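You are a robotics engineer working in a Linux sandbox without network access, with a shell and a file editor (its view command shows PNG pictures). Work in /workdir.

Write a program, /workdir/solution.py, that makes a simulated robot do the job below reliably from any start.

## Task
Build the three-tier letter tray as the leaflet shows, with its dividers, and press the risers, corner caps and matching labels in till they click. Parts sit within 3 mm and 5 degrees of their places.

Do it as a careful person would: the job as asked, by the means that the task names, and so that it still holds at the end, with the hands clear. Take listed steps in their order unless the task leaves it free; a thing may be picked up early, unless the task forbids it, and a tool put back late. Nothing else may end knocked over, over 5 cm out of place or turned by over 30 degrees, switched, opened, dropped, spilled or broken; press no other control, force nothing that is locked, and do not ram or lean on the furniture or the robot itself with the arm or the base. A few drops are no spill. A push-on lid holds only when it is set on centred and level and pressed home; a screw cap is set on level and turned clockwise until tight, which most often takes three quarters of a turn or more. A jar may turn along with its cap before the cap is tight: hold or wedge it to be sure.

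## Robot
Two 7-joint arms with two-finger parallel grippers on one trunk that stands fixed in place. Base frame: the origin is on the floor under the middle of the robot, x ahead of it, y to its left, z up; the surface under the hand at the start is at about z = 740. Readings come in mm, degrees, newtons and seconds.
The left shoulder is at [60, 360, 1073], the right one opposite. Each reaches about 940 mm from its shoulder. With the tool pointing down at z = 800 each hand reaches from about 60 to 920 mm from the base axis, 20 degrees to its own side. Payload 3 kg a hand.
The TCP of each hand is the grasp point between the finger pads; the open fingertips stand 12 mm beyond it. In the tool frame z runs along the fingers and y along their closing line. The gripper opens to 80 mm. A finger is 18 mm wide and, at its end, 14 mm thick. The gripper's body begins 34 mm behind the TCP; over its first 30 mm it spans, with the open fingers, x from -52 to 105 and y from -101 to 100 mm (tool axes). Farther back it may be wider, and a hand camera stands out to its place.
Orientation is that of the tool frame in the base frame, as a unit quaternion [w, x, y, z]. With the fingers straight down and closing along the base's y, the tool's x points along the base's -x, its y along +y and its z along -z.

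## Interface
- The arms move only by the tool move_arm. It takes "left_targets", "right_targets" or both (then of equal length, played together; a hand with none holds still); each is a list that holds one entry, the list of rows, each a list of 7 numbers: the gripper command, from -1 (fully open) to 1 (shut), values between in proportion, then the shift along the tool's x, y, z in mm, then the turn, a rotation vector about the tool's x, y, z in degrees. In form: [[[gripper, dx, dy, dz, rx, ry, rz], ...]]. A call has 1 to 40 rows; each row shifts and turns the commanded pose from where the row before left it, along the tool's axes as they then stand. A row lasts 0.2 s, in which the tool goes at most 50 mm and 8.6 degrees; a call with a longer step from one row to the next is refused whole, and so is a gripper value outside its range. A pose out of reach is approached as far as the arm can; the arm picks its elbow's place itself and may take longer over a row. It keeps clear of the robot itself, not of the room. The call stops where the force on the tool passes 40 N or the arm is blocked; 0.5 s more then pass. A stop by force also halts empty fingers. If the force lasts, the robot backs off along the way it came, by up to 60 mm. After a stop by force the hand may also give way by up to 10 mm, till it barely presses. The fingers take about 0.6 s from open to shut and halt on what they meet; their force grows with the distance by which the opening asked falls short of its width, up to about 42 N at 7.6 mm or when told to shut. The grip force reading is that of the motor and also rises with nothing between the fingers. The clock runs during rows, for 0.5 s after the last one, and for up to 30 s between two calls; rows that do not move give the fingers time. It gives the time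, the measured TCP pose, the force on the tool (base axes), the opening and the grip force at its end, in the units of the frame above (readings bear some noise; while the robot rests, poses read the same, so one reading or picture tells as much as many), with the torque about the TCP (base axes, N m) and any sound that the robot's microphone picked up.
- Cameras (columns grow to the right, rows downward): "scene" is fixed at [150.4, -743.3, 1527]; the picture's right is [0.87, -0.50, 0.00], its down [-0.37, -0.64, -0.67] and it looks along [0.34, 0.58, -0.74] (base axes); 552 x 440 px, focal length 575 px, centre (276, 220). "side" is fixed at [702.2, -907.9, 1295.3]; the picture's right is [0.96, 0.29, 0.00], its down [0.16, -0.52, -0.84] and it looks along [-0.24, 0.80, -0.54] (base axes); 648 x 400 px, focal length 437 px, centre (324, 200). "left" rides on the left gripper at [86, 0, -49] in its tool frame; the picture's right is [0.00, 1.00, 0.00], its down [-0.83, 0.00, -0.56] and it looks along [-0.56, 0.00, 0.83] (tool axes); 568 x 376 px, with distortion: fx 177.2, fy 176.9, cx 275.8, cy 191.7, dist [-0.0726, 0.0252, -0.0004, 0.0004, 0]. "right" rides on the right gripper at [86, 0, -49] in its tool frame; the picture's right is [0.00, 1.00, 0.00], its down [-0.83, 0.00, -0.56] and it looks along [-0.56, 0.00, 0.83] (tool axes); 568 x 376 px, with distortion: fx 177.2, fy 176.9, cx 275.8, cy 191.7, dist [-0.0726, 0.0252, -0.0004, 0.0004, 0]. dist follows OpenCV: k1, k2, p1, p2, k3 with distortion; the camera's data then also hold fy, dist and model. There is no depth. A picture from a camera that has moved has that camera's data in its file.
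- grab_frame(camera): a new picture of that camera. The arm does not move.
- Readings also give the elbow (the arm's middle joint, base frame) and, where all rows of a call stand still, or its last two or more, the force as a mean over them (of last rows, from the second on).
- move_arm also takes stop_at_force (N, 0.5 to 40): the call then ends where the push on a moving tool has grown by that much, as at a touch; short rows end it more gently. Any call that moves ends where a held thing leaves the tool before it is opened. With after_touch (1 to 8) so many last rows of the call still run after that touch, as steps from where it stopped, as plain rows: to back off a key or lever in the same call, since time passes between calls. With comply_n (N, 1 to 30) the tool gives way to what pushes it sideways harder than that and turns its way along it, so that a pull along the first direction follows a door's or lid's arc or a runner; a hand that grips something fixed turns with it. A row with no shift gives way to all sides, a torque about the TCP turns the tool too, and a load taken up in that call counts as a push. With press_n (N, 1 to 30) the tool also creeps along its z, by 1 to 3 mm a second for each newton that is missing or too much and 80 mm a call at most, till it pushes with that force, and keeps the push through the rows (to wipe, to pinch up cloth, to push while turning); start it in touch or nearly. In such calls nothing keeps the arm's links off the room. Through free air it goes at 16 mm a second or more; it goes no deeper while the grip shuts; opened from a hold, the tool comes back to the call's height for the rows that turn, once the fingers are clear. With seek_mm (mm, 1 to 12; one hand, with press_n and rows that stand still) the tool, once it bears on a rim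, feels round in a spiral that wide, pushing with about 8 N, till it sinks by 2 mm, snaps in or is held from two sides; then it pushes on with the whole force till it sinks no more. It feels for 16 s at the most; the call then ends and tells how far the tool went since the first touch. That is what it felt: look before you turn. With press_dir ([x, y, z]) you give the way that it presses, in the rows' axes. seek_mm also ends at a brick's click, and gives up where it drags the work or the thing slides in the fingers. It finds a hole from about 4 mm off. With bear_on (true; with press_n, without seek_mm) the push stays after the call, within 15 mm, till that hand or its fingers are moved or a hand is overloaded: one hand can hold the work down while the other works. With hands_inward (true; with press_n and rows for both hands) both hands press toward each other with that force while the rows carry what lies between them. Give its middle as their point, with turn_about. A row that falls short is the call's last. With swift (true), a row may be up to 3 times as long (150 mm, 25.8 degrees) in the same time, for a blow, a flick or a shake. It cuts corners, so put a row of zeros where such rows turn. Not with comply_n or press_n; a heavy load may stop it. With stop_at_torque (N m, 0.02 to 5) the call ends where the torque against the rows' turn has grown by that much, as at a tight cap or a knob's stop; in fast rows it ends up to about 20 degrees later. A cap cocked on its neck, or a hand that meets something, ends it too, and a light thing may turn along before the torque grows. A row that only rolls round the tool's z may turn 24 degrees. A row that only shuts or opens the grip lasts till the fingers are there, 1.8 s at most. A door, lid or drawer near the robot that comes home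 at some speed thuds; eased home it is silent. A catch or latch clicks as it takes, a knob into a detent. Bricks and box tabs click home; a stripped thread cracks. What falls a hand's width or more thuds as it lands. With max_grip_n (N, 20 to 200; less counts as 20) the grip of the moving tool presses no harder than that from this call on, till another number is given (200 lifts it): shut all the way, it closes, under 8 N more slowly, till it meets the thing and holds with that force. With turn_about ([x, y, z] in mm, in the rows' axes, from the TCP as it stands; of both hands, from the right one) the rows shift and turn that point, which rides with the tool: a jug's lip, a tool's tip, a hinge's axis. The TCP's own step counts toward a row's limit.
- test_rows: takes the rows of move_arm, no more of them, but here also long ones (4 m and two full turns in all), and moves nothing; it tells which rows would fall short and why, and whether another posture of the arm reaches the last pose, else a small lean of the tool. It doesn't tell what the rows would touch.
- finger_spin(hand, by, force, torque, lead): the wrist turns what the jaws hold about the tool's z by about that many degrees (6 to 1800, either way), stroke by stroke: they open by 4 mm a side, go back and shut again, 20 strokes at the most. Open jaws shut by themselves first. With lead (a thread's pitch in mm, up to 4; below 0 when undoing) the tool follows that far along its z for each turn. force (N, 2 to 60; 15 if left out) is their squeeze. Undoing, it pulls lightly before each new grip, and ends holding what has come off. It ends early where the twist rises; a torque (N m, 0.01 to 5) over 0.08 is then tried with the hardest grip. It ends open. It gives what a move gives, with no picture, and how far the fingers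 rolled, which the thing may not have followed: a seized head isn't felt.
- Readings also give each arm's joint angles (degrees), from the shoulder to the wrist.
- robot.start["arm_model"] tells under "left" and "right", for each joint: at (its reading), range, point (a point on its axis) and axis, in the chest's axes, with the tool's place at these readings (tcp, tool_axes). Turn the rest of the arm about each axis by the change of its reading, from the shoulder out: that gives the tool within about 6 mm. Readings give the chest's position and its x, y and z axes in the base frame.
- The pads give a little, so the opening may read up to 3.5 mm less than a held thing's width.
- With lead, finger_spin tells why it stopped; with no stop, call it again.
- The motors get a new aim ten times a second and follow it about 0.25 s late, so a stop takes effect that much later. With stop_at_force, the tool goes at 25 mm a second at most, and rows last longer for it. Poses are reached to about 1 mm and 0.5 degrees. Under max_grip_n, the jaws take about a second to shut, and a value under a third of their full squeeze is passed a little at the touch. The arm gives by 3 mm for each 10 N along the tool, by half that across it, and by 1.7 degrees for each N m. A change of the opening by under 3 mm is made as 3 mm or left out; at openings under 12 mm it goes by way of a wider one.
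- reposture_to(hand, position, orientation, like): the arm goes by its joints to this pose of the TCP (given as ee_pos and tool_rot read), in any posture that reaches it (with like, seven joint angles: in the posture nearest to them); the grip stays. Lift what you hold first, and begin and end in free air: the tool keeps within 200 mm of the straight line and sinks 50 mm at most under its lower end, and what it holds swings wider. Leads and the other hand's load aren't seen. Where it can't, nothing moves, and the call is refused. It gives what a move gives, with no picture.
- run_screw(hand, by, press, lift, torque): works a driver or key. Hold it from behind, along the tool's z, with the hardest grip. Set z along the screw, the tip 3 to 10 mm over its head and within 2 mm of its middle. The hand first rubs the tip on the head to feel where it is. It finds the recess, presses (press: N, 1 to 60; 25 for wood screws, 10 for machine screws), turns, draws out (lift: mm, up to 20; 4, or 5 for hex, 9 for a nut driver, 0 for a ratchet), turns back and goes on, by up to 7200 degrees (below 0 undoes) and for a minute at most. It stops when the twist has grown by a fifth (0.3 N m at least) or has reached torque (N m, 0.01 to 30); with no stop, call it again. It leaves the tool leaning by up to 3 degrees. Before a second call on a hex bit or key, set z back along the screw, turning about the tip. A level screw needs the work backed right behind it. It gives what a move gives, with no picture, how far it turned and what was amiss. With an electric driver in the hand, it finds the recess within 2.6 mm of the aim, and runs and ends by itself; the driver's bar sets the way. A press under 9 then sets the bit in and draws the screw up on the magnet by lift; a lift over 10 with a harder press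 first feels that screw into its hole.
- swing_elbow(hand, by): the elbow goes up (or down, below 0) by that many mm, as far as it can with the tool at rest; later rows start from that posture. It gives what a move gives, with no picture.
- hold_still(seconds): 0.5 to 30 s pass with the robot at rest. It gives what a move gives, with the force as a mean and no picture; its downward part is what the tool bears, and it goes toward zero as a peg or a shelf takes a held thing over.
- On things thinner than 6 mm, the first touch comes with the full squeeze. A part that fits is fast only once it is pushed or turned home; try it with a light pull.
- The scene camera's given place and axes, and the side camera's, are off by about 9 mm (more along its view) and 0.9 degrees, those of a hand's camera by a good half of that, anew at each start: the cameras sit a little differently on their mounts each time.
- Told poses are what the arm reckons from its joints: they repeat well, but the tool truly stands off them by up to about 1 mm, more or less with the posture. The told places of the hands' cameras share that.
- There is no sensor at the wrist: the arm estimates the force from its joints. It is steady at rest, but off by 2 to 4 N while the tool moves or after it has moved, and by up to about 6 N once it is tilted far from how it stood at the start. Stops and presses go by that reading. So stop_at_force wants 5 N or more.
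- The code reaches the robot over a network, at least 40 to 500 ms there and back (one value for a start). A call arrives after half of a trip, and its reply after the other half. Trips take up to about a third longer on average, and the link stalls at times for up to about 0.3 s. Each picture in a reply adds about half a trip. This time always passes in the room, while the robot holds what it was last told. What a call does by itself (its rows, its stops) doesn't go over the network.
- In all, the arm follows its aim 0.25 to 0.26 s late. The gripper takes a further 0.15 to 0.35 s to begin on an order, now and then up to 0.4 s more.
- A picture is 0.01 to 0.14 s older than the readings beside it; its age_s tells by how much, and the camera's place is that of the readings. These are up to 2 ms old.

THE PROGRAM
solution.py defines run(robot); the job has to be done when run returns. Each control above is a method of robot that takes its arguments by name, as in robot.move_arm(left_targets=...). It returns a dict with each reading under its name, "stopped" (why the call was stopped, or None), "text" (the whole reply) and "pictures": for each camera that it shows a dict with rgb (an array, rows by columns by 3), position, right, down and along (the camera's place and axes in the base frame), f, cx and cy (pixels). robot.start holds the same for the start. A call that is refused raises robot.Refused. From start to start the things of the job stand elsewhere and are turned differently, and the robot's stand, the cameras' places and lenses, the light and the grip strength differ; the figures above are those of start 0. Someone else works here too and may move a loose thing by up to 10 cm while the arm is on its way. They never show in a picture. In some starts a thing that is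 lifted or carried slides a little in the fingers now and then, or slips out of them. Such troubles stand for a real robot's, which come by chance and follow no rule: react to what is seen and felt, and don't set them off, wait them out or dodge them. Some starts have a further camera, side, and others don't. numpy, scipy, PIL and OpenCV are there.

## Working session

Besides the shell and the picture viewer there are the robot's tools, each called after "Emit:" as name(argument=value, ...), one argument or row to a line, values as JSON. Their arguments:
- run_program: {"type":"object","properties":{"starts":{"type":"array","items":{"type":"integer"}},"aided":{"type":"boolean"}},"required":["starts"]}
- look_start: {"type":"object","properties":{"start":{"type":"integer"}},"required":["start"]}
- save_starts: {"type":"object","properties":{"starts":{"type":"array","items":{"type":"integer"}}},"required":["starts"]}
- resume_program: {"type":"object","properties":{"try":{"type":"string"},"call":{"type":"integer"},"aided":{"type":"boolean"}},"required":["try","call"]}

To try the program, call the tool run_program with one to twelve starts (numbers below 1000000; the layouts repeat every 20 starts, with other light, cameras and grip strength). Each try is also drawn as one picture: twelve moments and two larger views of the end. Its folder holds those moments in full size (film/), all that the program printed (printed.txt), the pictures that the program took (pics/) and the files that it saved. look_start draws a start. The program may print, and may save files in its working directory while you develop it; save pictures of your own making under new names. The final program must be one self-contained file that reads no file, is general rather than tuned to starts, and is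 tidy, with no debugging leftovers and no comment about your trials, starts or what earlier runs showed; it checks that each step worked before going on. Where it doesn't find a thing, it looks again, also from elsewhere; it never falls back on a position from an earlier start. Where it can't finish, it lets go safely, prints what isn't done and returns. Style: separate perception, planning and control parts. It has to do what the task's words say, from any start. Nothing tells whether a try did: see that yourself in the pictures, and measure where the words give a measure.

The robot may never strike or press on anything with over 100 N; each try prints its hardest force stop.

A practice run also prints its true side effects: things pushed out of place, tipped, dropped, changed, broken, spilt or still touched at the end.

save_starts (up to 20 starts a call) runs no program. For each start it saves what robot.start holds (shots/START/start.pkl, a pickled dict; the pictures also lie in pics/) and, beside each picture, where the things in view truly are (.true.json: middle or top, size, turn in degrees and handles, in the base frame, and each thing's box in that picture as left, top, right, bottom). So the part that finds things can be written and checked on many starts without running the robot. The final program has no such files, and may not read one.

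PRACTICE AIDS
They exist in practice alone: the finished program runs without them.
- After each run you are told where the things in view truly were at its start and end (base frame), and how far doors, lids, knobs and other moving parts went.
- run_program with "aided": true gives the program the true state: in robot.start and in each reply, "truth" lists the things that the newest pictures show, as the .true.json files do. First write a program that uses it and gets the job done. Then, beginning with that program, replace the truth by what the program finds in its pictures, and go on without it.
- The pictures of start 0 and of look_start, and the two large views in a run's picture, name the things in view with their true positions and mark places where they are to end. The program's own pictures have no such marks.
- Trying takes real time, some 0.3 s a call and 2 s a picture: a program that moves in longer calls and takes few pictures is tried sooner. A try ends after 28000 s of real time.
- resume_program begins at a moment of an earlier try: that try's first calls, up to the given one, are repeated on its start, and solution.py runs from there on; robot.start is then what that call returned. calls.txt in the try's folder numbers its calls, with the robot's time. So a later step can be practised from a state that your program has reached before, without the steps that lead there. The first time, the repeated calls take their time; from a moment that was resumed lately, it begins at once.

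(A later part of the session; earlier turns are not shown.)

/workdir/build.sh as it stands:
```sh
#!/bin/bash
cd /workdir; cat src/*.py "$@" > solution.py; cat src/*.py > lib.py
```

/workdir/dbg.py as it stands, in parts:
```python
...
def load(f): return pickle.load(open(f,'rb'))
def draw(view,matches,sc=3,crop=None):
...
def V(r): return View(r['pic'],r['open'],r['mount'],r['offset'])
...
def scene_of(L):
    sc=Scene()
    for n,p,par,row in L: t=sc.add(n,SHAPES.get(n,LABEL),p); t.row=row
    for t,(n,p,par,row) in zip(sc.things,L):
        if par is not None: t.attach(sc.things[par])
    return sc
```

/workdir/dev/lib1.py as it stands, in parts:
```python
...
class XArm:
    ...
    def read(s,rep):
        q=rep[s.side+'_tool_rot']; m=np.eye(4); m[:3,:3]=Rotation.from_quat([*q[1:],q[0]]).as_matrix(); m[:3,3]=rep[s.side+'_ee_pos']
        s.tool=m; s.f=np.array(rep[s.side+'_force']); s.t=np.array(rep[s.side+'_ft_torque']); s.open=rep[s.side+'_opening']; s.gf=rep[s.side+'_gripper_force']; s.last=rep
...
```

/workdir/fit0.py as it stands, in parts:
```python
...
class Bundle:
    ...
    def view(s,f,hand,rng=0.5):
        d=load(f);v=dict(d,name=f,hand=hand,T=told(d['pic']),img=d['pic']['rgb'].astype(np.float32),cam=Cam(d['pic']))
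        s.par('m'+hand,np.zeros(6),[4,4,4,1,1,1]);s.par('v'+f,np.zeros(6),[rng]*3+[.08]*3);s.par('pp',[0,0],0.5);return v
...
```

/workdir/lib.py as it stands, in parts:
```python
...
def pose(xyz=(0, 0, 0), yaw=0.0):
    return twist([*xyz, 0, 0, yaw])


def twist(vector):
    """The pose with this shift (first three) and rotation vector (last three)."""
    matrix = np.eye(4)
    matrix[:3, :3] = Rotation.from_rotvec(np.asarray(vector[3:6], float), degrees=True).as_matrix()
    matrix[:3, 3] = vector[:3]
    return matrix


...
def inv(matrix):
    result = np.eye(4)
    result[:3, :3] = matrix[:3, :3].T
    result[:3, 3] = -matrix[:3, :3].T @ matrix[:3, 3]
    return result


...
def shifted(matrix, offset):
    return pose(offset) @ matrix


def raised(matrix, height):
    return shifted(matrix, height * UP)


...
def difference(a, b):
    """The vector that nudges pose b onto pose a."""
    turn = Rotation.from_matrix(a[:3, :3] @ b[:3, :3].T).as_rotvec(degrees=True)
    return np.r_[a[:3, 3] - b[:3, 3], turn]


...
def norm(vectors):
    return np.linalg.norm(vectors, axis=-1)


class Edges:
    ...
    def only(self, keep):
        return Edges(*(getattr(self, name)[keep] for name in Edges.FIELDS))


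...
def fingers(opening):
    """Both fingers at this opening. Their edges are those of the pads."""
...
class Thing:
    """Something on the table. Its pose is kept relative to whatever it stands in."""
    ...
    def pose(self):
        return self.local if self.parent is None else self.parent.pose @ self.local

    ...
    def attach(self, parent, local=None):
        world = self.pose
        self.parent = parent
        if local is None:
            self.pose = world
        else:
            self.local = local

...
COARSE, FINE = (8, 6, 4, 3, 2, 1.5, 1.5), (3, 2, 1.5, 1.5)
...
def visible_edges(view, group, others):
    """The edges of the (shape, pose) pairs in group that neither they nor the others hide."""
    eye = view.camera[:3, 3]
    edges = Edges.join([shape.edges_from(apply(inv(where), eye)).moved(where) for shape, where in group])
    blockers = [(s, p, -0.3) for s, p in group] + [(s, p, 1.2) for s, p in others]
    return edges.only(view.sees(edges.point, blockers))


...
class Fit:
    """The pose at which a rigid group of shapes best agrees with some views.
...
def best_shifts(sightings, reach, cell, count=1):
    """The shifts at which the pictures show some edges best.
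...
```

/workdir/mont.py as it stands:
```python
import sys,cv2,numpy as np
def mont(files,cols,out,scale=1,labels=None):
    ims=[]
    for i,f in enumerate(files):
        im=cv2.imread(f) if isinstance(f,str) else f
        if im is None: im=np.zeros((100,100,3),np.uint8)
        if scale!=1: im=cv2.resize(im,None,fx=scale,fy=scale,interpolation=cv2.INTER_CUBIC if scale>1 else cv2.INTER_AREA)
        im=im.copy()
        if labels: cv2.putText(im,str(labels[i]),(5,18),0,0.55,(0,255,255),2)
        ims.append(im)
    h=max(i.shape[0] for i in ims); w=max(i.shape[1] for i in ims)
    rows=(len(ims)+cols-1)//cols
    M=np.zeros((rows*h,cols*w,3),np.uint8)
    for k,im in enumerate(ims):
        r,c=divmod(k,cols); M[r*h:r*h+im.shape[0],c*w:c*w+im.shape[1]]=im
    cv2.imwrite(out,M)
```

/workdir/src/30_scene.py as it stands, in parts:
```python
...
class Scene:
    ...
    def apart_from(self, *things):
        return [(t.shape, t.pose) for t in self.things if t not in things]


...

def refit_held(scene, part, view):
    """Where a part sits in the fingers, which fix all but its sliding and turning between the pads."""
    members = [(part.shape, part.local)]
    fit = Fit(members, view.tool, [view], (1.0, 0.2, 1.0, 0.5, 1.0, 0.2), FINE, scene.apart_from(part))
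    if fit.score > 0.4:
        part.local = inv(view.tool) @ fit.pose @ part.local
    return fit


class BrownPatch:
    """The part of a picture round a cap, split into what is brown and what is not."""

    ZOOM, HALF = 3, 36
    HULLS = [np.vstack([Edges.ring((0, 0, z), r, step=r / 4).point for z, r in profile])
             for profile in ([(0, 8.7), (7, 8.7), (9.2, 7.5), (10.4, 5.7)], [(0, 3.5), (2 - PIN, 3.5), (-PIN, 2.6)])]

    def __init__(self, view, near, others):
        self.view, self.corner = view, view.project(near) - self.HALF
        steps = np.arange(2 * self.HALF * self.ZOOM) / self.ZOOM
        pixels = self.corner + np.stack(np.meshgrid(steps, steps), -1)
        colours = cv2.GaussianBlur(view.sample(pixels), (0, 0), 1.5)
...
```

View /workdir/v/a.png

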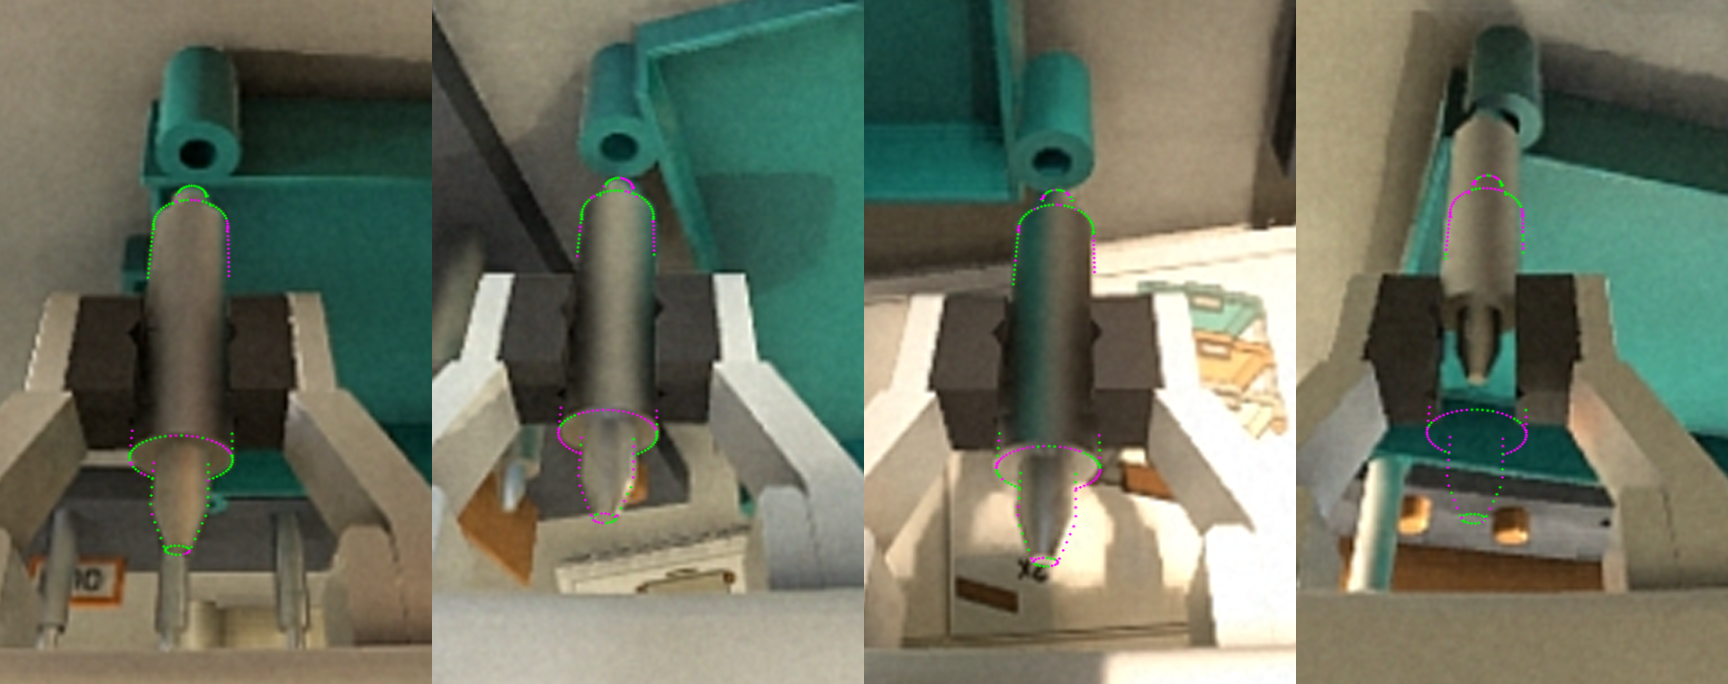

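```bash
cd /workdir
python - <<'EOF'
s=open('src/30_scene.py').read()
a=s.index('def refit_held'); b=s.index('class BrownPatch')
s=s[:a]+'''def refit_held(scene, part, view):
    """Where a part sits in the fingers. The pads leave it free to slide and to turn between them."""
    members, others = [(part.shape, part.local)], scene.apart_from(part)
    spread = (1.0, 0.2, 1.0, 0.5, 1.0, 0.2)
    best = Fit(members, view.tool, [view], spread, FINE, others)
    to_beat = 1.1 * best.merit
    for turn in (0, -8, 8, -16, 16, -26, 26):
        slid = raised(view.tool, -9) @ twist([0, 0, 0, 0, turn, 0])
        edges = visible_edges(view, [(part.shape, slid @ part.local)], ())
        edges = edges.only(slice(None, None, 1 + len(edges.point) // 80))
        for shift in best_shifts([(view, edges, view.tool)], (9, 0, 14), 1.0, 1 if turn else 3):
            fit = Fit(members, shifted(slid, view.tool[:3, :3] @ shift), [view], (2, 0.2, 2, 1, 3, 0.3), FINE, others)
            if fit.merit > to_beat:
                best, to_beat = fit, fit.merit
    if best.score > 0.5:
        part.local = inv(view.tool) @ best.pose @ part.local
    return best


'''+s[b:]
open('src/30_scene.py','w').write(s)
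EOF
./build.sh; cat > t12.py <<'EOF'
from dbg import *
import sys,time,glob
ims=[]
def held_of(r):
    v=V(r); sc=scene_of(r['scene'])
    p=min([t for t in sc.things if t.parent is None and t.name not in('rack','leaflet','teal tray')],key=lambda t:norm(t.pose[:3,3]-v.tool[:3,3])-(80 if 'tray' in t.name else 0))
    h=Thing('h',None,v.tool); p.attach(h); return v,sc,p
if __name__=='__main__':
  for c in sys.argv[2:]:
    r=load(f'runs/{sys.argv[1]}/v{int(c):04d}.pkl'); v,sc,p=held_of(r); b=p.local; t=time.time()
    f=refit_held(sc,p,v); print(c,p.name,difference(p.local,b),round(f.score,2),round(time.time()-t,1))
    ims.append(draw(v,f.matches,4,(216,150,336,340)))
  mont(ims,5,'v/a.png',0.7)
EOF
python t12.py 013_start7 46 89 113 154 180
```

```text
46 teal label [-0.86 -0.04  0.4  -0.18  0.21 -0.03] 0.85 0.3
89 riser [-0.63 -0.16  0.32  0.37 -0.68  0.  ] 0.82 0.4
113 riser [-0.49  0.36  0.37 -0.04 -0.72 -0.  ] 0.86 0.4
154 riser [ 0.27 -0.38  0.05  0.06 -0.83 -0.  ] 0.85 0.5
180 riser [ 2.12 -0.6  19.84  0.34  3.27 -0.03] 0.9 0.5
```

View /workdir/v/a.png

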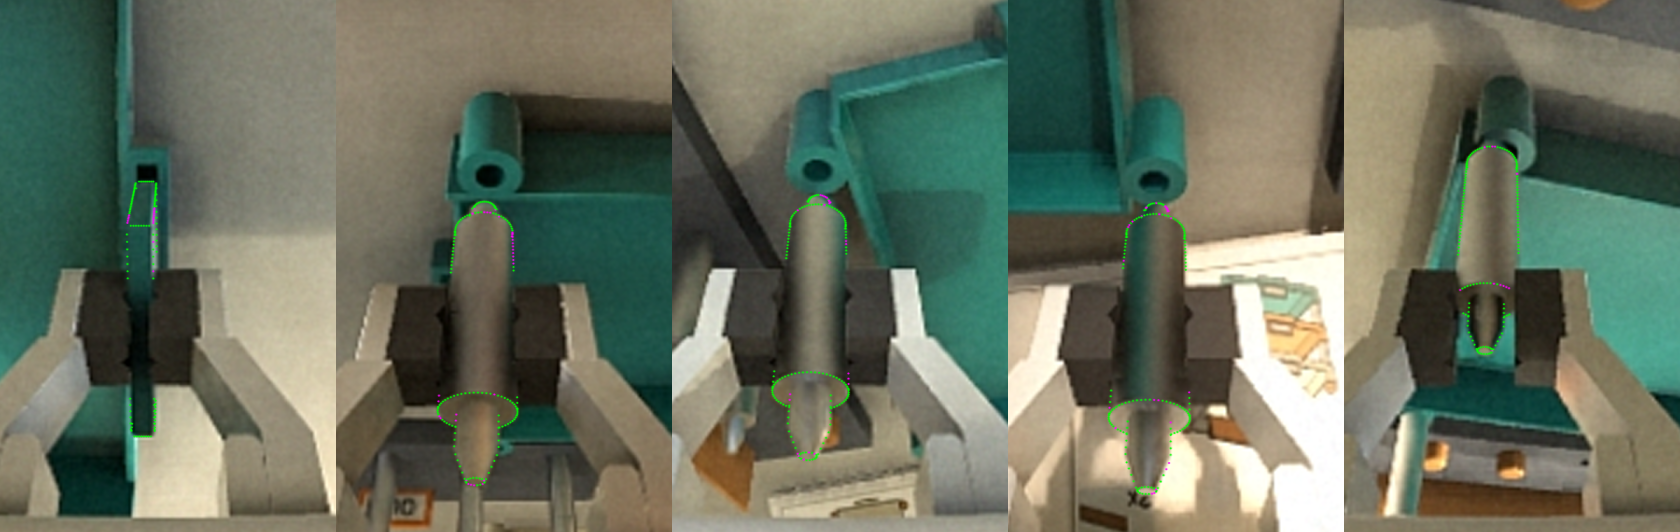

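```bash
cd /workdir && wc -l src/*.py && cat build.sh && cat src/00_head.py src/10_geometry.py
```

```text
   24 src/00_head.py
  368 src/10_geometry.py
  299 src/20_vision.py
  272 src/30_scene.py
  163 src/40_planning.py
   79 src/50_control.py
  187 src/60_job.py
 1392 total
#!/bin/bash
cd /workdir; cat src/*.py "$@" > solution.py; cat src/*.py > lib.py
"""Build the three-tier letter tray in the order of its leaflet.

Lengths are in mm, angles in degrees, forces in newtons. A pose is a 4x4 matrix.

  geometry    poses, and the shapes of the parts and of the hand
  perception  finds the parts in the hand cameras' pictures and fits their edges
  planning    chooses grasps and routes that keep the hand clear of everything
  control     moves the arms and feels for contact
  job         the leaflet's steps, each checked before the next
"""
import collections
import functools
import itertools

import cv2
import numpy as np
from scipy.ndimage import maximum_filter
from scipy.optimize import minimize
from scipy.spatial.transform import Rotation



class Trouble(Exception):
    """A step did not go as it should have."""

# ======================================================================== geometry

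UP = np.array([0.0, 0.0, 1.0])
TABLE_Z = 740.0


def pose(xyz=(0, 0, 0), yaw=0.0):
    return twist([*xyz, 0, 0, yaw])


def twist(vector):
    """The pose with this shift (first three) and rotation vector (last three)."""
    matrix = np.eye(4)
    matrix[:3, :3] = Rotation.from_rotvec(np.asarray(vector[3:6], float), degrees=True).as_matrix()
    matrix[:3, 3] = vector[:3]
    return matrix


def untwist(matrix):
    return np.r_[matrix[:3, 3], Rotation.from_matrix(matrix[:3, :3]).as_rotvec(degrees=True)]


def inv(matrix):
    result = np.eye(4)
    result[:3, :3] = matrix[:3, :3].T
    result[:3, 3] = -matrix[:3, :3].T @ matrix[:3, 3]
    return result


def apply(matrix, points):
    return np.asarray(points, float) @ matrix[:3, :3].T + matrix[:3, 3]


def shifted(matrix, offset):
    return pose(offset) @ matrix


def raised(matrix, height):
    return shifted(matrix, height * UP)


def nudged(matrix, vector):
    """Shift a pose and turn it about its own origin, both in the outer axes."""
    result = matrix.copy()
    result[:3, :3] = twist(vector)[:3, :3] @ matrix[:3, :3]
    result[:3, 3] += vector[:3]
    return result


def difference(a, b):
    """The vector that nudges pose b onto pose a."""
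    turn = Rotation.from_matrix(a[:3, :3] @ b[:3, :3].T).as_rotvec(degrees=True)
    return np.r_[a[:3, 3] - b[:3, 3], turn]


def wrap(angle):
    return (angle + 180.0) % 360.0 - 180.0


def yaw_of(matrix):
    return np.degrees(np.arctan2(matrix[1, 0], matrix[0, 0]))


def tilt_of(matrix):
    return np.degrees(np.arccos(np.clip(matrix[2, 2], -1, 1)))


def levelled(matrix, z):
    return pose((*matrix[:2, 3], z), yaw_of(matrix))


def tool_pose(xyz, yaw=0.0, pitch=0.0, roll=0.0):
    """A tool that points down. At yaw 0 its camera is on the robot's side; pitch raises the camera."""
    matrix = pose(xyz)
    matrix[:3, :3] = Rotation.from_euler("ZXY", [yaw, roll, pitch], degrees=True).as_matrix() * (-1, 1, -1)
    return matrix


def tool_angles(tool):
    """The yaw, pitch and roll that tool_pose takes."""
    return Rotation.from_matrix(tool[:3, :3] * (-1, 1, -1)).as_euler("ZXY", degrees=True)[[0, 2, 1]]


def norm(vectors):
    return np.linalg.norm(vectors, axis=-1)


class Edges:
    """Sample points on edges, with their tangents.

    dark points to the side known to be darker (or is zero), twin leads to a close parallel
    edge (or is zero), and weight says how far the edge is to be trusted.
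    """

    FIELDS = ("point", "tangent", "dark", "twin", "weight")

    def __init__(self, point, tangent, dark=(0, 0, 0), twin=(0, 0, 0), weight=1.0):
        self.point = np.asarray(point, float).reshape(-1, 3)
        self.tangent, self.dark, self.twin = (
            np.broadcast_to(np.asarray(v, float), self.point.shape) for v in (tangent, dark, twin))
        self.weight = np.broadcast_to(np.asarray(weight, float), len(self.point))

    @staticmethod
    def join(parts):
        return Edges(*(np.concatenate([getattr(p, name) for p in parts]) for name in Edges.FIELDS))

    @staticmethod
    def line(a, b, step=1.5, **kind):
        a, b = np.array(a, float), np.array(b, float)
        count = max(2, int(norm(b - a) / step))
        return Edges(a + (b - a) * ((np.arange(count) + 0.5) / count)[:, None], (b - a) / count, **kind)

    @staticmethod
    def ring(centre, radius, span=(0, 360), hole=False, step=1.0, **kind):
        arc = np.radians(span[1] - span[0])
        count = max(6, int(arc * radius / step))
        angle = np.radians(span[0]) + arc * (np.arange(count) + 0.5) / count
        out = np.c_[np.cos(angle), np.sin(angle), np.zeros(count)]
        return Edges(np.array(centre) + radius * out, np.cross(UP, out) * arc * radius / count,
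                     dark=-out * hole, **kind)

    def moved(self, matrix):
        turn = matrix[:3, :3].T
        return Edges(apply(matrix, self.point), self.tangent @ turn, self.dark @ turn,
                     self.twin @ turn, self.weight)

    def only(self, keep):
        return Edges(*(getattr(self, name)[keep] for name in Edges.FIELDS))


class Shape:
    """A rigid thing made of boxes and upright cones, with the edges that show in a picture."""

    def __init__(self, boxes=(), cones=(), edges=(), outlined=()):
        self.boxes = np.sort(np.array(boxes, float).reshape(-1, 3, 2), axis=2)   # per axis: from, to
        self.cones = np.array(cones, float).reshape(-1, 6)                        # x, y, z0, z1, r0, r1
        self.edges = Edges.join(edges) if edges else None
        self.outlined = outlined                                                  # cones whose sides show
        self.skin = self._skin()
        self.low, self.high = self.skin.min(0), self.skin.max(0)

    def _skin(self, step=5.0):
        """Points spread over the surface, for the clearance checks."""
        points = []
        for box in self.boxes:
            axes = [np.linspace(lo, hi, 2 + int((hi - lo) / step)) for lo, hi in box]
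            grid = np.stack(np.meshgrid(*axes, indexing="ij"), -1).reshape(-1, 3)
            on_face = (grid[:, :, None] == box).any(2)
            on_grid = (np.round(grid / step) % 3 == 0).any(1)
            points.append(grid[(on_face.sum(1) >= 2) | (on_face.any(1) & on_grid)])
        for x, y, z0, z1, r0, r1 in self.cones:
            for share in np.linspace(0, 1, 2 + int((z1 - z0) / step)):
                radius = r0 + share * (r1 - r0)
                points.append(Edges.ring((x, y, z0 + share * (z1 - z0)), radius, step=step).point)
        return np.vstack(points)

    def edges_from(self, eye):
        """The fixed edges, and the sides of the round parts as seen from this point."""
        parts = [self.edges]
        for index in self.outlined:
            x, y, z0, z1, r0, r1 = self.cones[index]
            toward = eye[:2] - (x, y)
            radius_at_eye = r0 + (r1 - r0) * (eye[2] - z0) / (z1 - z0)
            if abs(radius_at_eye) < 0.95 * norm(toward):
                spread = np.arccos(radius_at_eye / norm(toward))
                for angle in np.arctan2(toward[1], toward[0]) + np.array([-spread, spread]):
                    c, s = np.cos(angle), np.sin(angle)
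                    parts.append(Edges.line((x + r0 * c, y + r0 * s, z0), (x + r1 * c, y + r1 * s, z1),
                                            step=1.0, weight=0.5))
        return Edges.join(parts)

    def hides(self, eye, points, margin):
        """Which points this shape, grown by margin, hides from the eye."""
        way = points - eye
        hidden = np.zeros(len(points), bool)
        with np.errstate(all="ignore"):
            for box in self.boxes:
                t0, t1 = (box[:, 0] - margin - eye) / way, (box[:, 1] + margin - eye) / way
                enter, leave = np.minimum(t0, t1).max(1), np.maximum(t0, t1).min(1)
                hidden |= (enter < leave) & (enter < 1) & (leave > 0)
            for x, y, z0, z1, r0, r1 in self.cones:
                offset, radius = eye[:2] - (x, y), min(r0, r1) + margin
                a, b = (way[:, :2] ** 2).sum(1), way[:, :2] @ offset
                root = np.sqrt(b * b - a * (offset @ offset - radius ** 2))
                t0, t1 = (z0 - margin - eye[2]) / way[:, 2], (z1 + margin - eye[2]) / way[:, 2]
                enter = np.maximum((-b - root) / a, np.minimum(t0, t1))
                leave = np.minimum((-b + root) / a, np.maximum(t0, t1))
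                hidden |= (enter < leave) & (enter < 1) & (leave > 0)
        return hidden

    def distance(self, points):
        """How far the nearest of the points is from this shape; below zero if it is inside."""
        nearest = np.inf
        if len(points):
            for box in self.boxes:
                gap = np.maximum(box[:, 0] - points, points - box[:, 1])
                nearest = min(nearest, (norm(np.maximum(gap, 0)) + np.minimum(gap.max(1), 0)).min())
            for x, y, z0, z1, r0, r1 in self.cones:
                gap = np.c_[norm(points[:, :2] - (x, y)) - max(r0, r1),
                            np.maximum(z0 - points[:, 2], points[:, 2] - z1)]
                nearest = min(nearest, (norm(np.maximum(gap, 0)) + np.minimum(gap.max(1), 0)).min())
        return nearest


def outline(xs, ys, z, inside_dark=False, trim=1.0, step=1.5, **kind):
    """The four edges of a level rectangle."""
    edges = []
    for sign, x, y in zip((1, -1), xs, ys):
        edges.append(Edges.line((x, ys[0] + trim, z), (x, ys[1] - trim, z), min(step, 1.0),
                                dark=(sign * inside_dark, 0, 0), **kind))
        edges.append(Edges.line((xs[0] + trim, y, z), (xs[1] - trim, y, z), step,
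                                dark=(0, sign * inside_dark, 0), **kind))
    return edges


def strip(a, b, across, **kind):
    """Both edges of a narrow face whose middle runs from a to b."""
    half = np.array(across, float) / 2
    return [Edges.line(a + s * half, b + s * half, twin=-2 * s * half, **kind) for s in (-1, 1)]


# A tray's origin is under the middle of its floor, and its label pocket is at -y.
TRAY_HEIGHT, TRAY_FLOOR, TEAL_FEET = 30.0, 2.5, 2.0
WALL_X, WALL_Y, WALL = 79.6, 109.3, 2.7
CORNERS = [(-88.0, -98.0), (88.0, -98.0), (-88.0, 98.0), (88.0, 98.0)]
POCKET_Y, POCKET_TOP, POCKET_FLOOR = -115.6, 13.8, 6.0
SLOT_YS, RIB_TOP = (-30.0, 39.8), 27.0
PIN = 8.0
RISER_BODY, RISER_TOP = 42.6, 53.4
CAP_HEAD = 11.0
LABEL_SIZE, DIVIDER_SIZE = (48.0, 5.0, 28.0), (155.0, 3.0, 38.0)
RACK_SIZE, RACK_ROW, RACK_DEPTH = (330.0, 90.0, 14.0), 27.0, 8.0
RACK_HOLES, RACK_LABELS, RACK_DIVIDER = (-125.0, -75.0, -25.0, 25.0, 75.0, 125.0), (-128.0, -49.0), 78.0
LEAFLET_SIZE, LEAFLET_LEAN = (425.0, 300.0), 30.0


def tray_shape(ribbed=False):
    top, half = TRAY_HEIGHT, WALL / 2
    width, length = WALL_X + half, WALL_Y + half
    boxes = [[(-width, width), (-length, length), (0, TRAY_FLOOR)],
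             [(-width, width), (WALL_Y - half, length), (0, top)],
             [(-width, width), (-length - 1, half - WALL_Y), (0, POCKET_TOP)],
             [(-29, 29), (-122, -length), (0, POCKET_TOP)]]
    edges = outline((-24.4, 24.4), (POCKET_Y - 2.8, POCKET_Y + 2.8), POCKET_TOP, inside_dark=True)
    edges += strip((-76, WALL_Y, top), (76, WALL_Y, top), (0, WALL, 0), step=4, weight=0.4)
    edges.append(Edges.line((-26, -121.1, POCKET_TOP), (26, -121.1, POCKET_TOP), 3, weight=0.4))
    for s in (-1, 1):
        edges += strip((s * 31, -WALL_Y, POCKET_TOP), (s * 76, -WALL_Y, POCKET_TOP), (0, WALL, 0), step=4, weight=0.4)
        boxes.append([(s * (WALL_X - half), s * width), (-length, length), (0, top)])
        edges += strip((s * WALL_X, -88, top), (s * WALL_X, 88, top), (WALL, 0, 0), step=4, weight=0.4)
        for y, side in itertools.product(SLOT_YS * ribbed, (-1, 1)):
            boxes.append([(s * 72.3, s * WALL_X), (y + side * 2.1, y + side * 4.65), (0, RIB_TOP)])
    for x, y in CORNERS:
        outward = 0 if x > 0 else 180
        edges.append(Edges.ring((x, y, top), 4.05, hole=True, step=0.8))
        edges.append(Edges.ring((x, y, top), 9.0, (outward - 120, outward + 120)))
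    return Shape(boxes, [(x, y, 0, top, 9, 9) for x, y in CORNERS], edges)


LOWER_PIN = [(0, 0, 2 - PIN, 0, 3.7, 3.7), (0, 0, -PIN, 2 - PIN, 2.8, 3.7)]


def riser_shape():
    """A riser's origin is in the middle of its lower shoulder."""
    cones = [(0, 0, 0, RISER_BODY, 7, 7), (0, 0, RISER_BODY, RISER_TOP - 4.6, 3.7, 3.7),
             (0, 0, RISER_TOP - 4.6, RISER_TOP, 3.7, 1.5), *LOWER_PIN]
    edges = [Edges.ring((0, 0, RISER_BODY), 7, step=0.7), Edges.ring((0, 0, 0), 7, step=0.7),
             Edges.ring((0, 0, RISER_TOP), 1.5, step=0.5), Edges.ring((0, 0, -PIN), 2.8, step=0.5)]
    return Shape(cones=cones, edges=edges, outlined=range(5))


def cap_shape():
    """A cap's origin is in the middle of the underside of its head."""
    cones = [(0, 0, 0, CAP_HEAD - 2, 9, 9), (0, 0, CAP_HEAD - 2, CAP_HEAD, 9, 7.5), *LOWER_PIN]
    edges = [Edges.ring((0, 0, CAP_HEAD - 1.2), 8.7, step=0.7), Edges.ring((0, 0, 0), 9, step=0.7),
             Edges.ring((0, 0, -PIN), 2.8, step=0.5)]
    return Shape(cones=cones, edges=edges, outlined=(0, 2, 3))


def plate_shape(size):
    """A label or divider standing on its lower edge, with its length along x."""
    x, y, top = size[0] / 2, size[1] / 2, size[2]
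    edges = []
    for z in (0, top):
        edges += strip((1 - x, 0, z), (x - 1, 0, z), (0, 2 * y, 0))
        edges += [Edges.line((s * x, 0.5 - y, z), (s * x, y - 0.5, z), step=0.5) for s in (-1, 1)]
    for s in (-1, 1):
        edges += strip((s * x, 0, 1), (s * x, 0, top - 1), (0, 2 * y, 0), step=1.0)
    return Shape([[(-x, x), (-y, y), (0, top)]], edges=edges)


def rack_shape():
    """The dark block that the small parts stand in; its origin is in the middle of its top."""
    x, y = RACK_SIZE[0] / 2, RACK_SIZE[1] / 2
    edges = outline((-x, x), (-y, y), 0, step=3) + outline((-x, x), (-y, y), -RACK_SIZE[2], True, step=3, weight=0.5)
    return Shape([[(-x, x), (-y, y), (-RACK_SIZE[2], 0)]], edges=edges)


def leaflet_shape():
    """The board on its stand, with z up the board from the middle of its lower edge and x into it."""
    y, top = LEAFLET_SIZE[0] / 2, LEAFLET_SIZE[1]
    edges = [Edges.line((0, -y, 1), (0, y, 1), 5, dark=(0, 0, -1))]
    edges += [Edges.line((0, s * y, 0), (0, s * y, top), 5, dark=(0, s, 0)) for s in (-1, 1)]
    return Shape([[(0, 40), (-y, y), (0, top)]], edges=edges)


# The hand, in the tool's frame.
PAD_X, PAD_TOP, PAD_TIP, PAD_THICKNESS, FINGER_TIP = 9.64, -4.5, 9.7, 9.2, 12.0
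PALM = Shape([[(-24, 24), (-101, 101), (-112, -34)]])
HAND = Shape([PALM.boxes[0], [(-52, -24), (-17, 17), (-81, -42)], [(66, 113), (-22, 22), (-85, -36)],
              [(24, 75), (-6, 6), (-98, -64)], [(0, 68), (0, 90), (-160, -110)]], [(0, 0, -300, -108, 46, 46)])
WRIST = Shape([[(-50, 150), (-90, 90), (-290, -150)]])      # with x toward the shoulder


@functools.lru_cache(maxsize=None)
def fingers(opening):
    """Both fingers at this opening. Their edges are those of the pads."""
    boxes, edges = [], []
    for s in (-1, 1):
        for x, (y0, y1), zs in ((9.6, (0, 14.5), (-6, FINGER_TIP)), (10, (8, 20), (-13, -6)),
                                (11, (12, 26), (-22, -13)), (12, (10, 26.5), (-34, -22))):
            boxes.append([(-x, x), (s * (opening / 2 + y0), s * (opening / 2 + y1)), zs])
        inner, outer = s * (opening / 2 + 1.5), s * (opening / 2 + PAD_THICKNESS)
        edges += [Edges.line((PAD_X, inner, PAD_TIP), (PAD_X, outer - s, PAD_TIP), 0.7, dark=(0, 0, -1)),
                  Edges.line((-PAD_X, inner, PAD_TOP), (-PAD_X, outer - s, PAD_TOP), 0.7, dark=(1, 0, 0)),
                  Edges.line((PAD_X, outer, PAD_TOP + 1), (PAD_X, outer, PAD_TIP - 1), 1.0, dark=(0, -s, 0)),
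                  Edges.line((PAD_X - 2, outer, PAD_TOP), (1 - PAD_X, outer, PAD_TOP), 1.5, dark=(0, -s, 0))]
    return Shape(boxes, edges=edges)


TRAY, RIBBED_TRAY = tray_shape(), tray_shape(ribbed=True)
RISER, CAP, RACK, LEAFLET = riser_shape(), cap_shape(), rack_shape(), leaflet_shape()
LABEL, DIVIDER = plate_shape(LABEL_SIZE), plate_shape(DIVIDER_SIZE)


def resting(shape, xy, floor, yaw, tilt):
    """The pose of a shape that is turned by yaw, tipped toward its x by tilt, and touches the height floor."""
    where = pose((*xy, 0), yaw) @ twist([0, 0, 0, 0, tilt, 0])
    return raised(where, floor - apply(where, shape.skin)[:, 2].min())


class Thing:
    """Something on the table. Its pose is kept relative to whatever it stands in."""

    def __init__(self, name, shape, local, parent=None):
        self.name, self.shape, self.local, self.parent = name, shape, local, parent

    @property
    def pose(self):
        return self.local if self.parent is None else self.parent.pose @ self.local

    @pose.setter
    def pose(self, value):
        self.local = value if self.parent is None else inv(self.parent.pose) @ value

    def attach(self, parent, local=None):
        world = self.pose
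        self.parent = parent
        if local is None:
            self.pose = world
        else:
            self.local = local

    @property
    def root(self):
        return self if self.parent is None else self.parent.root
```

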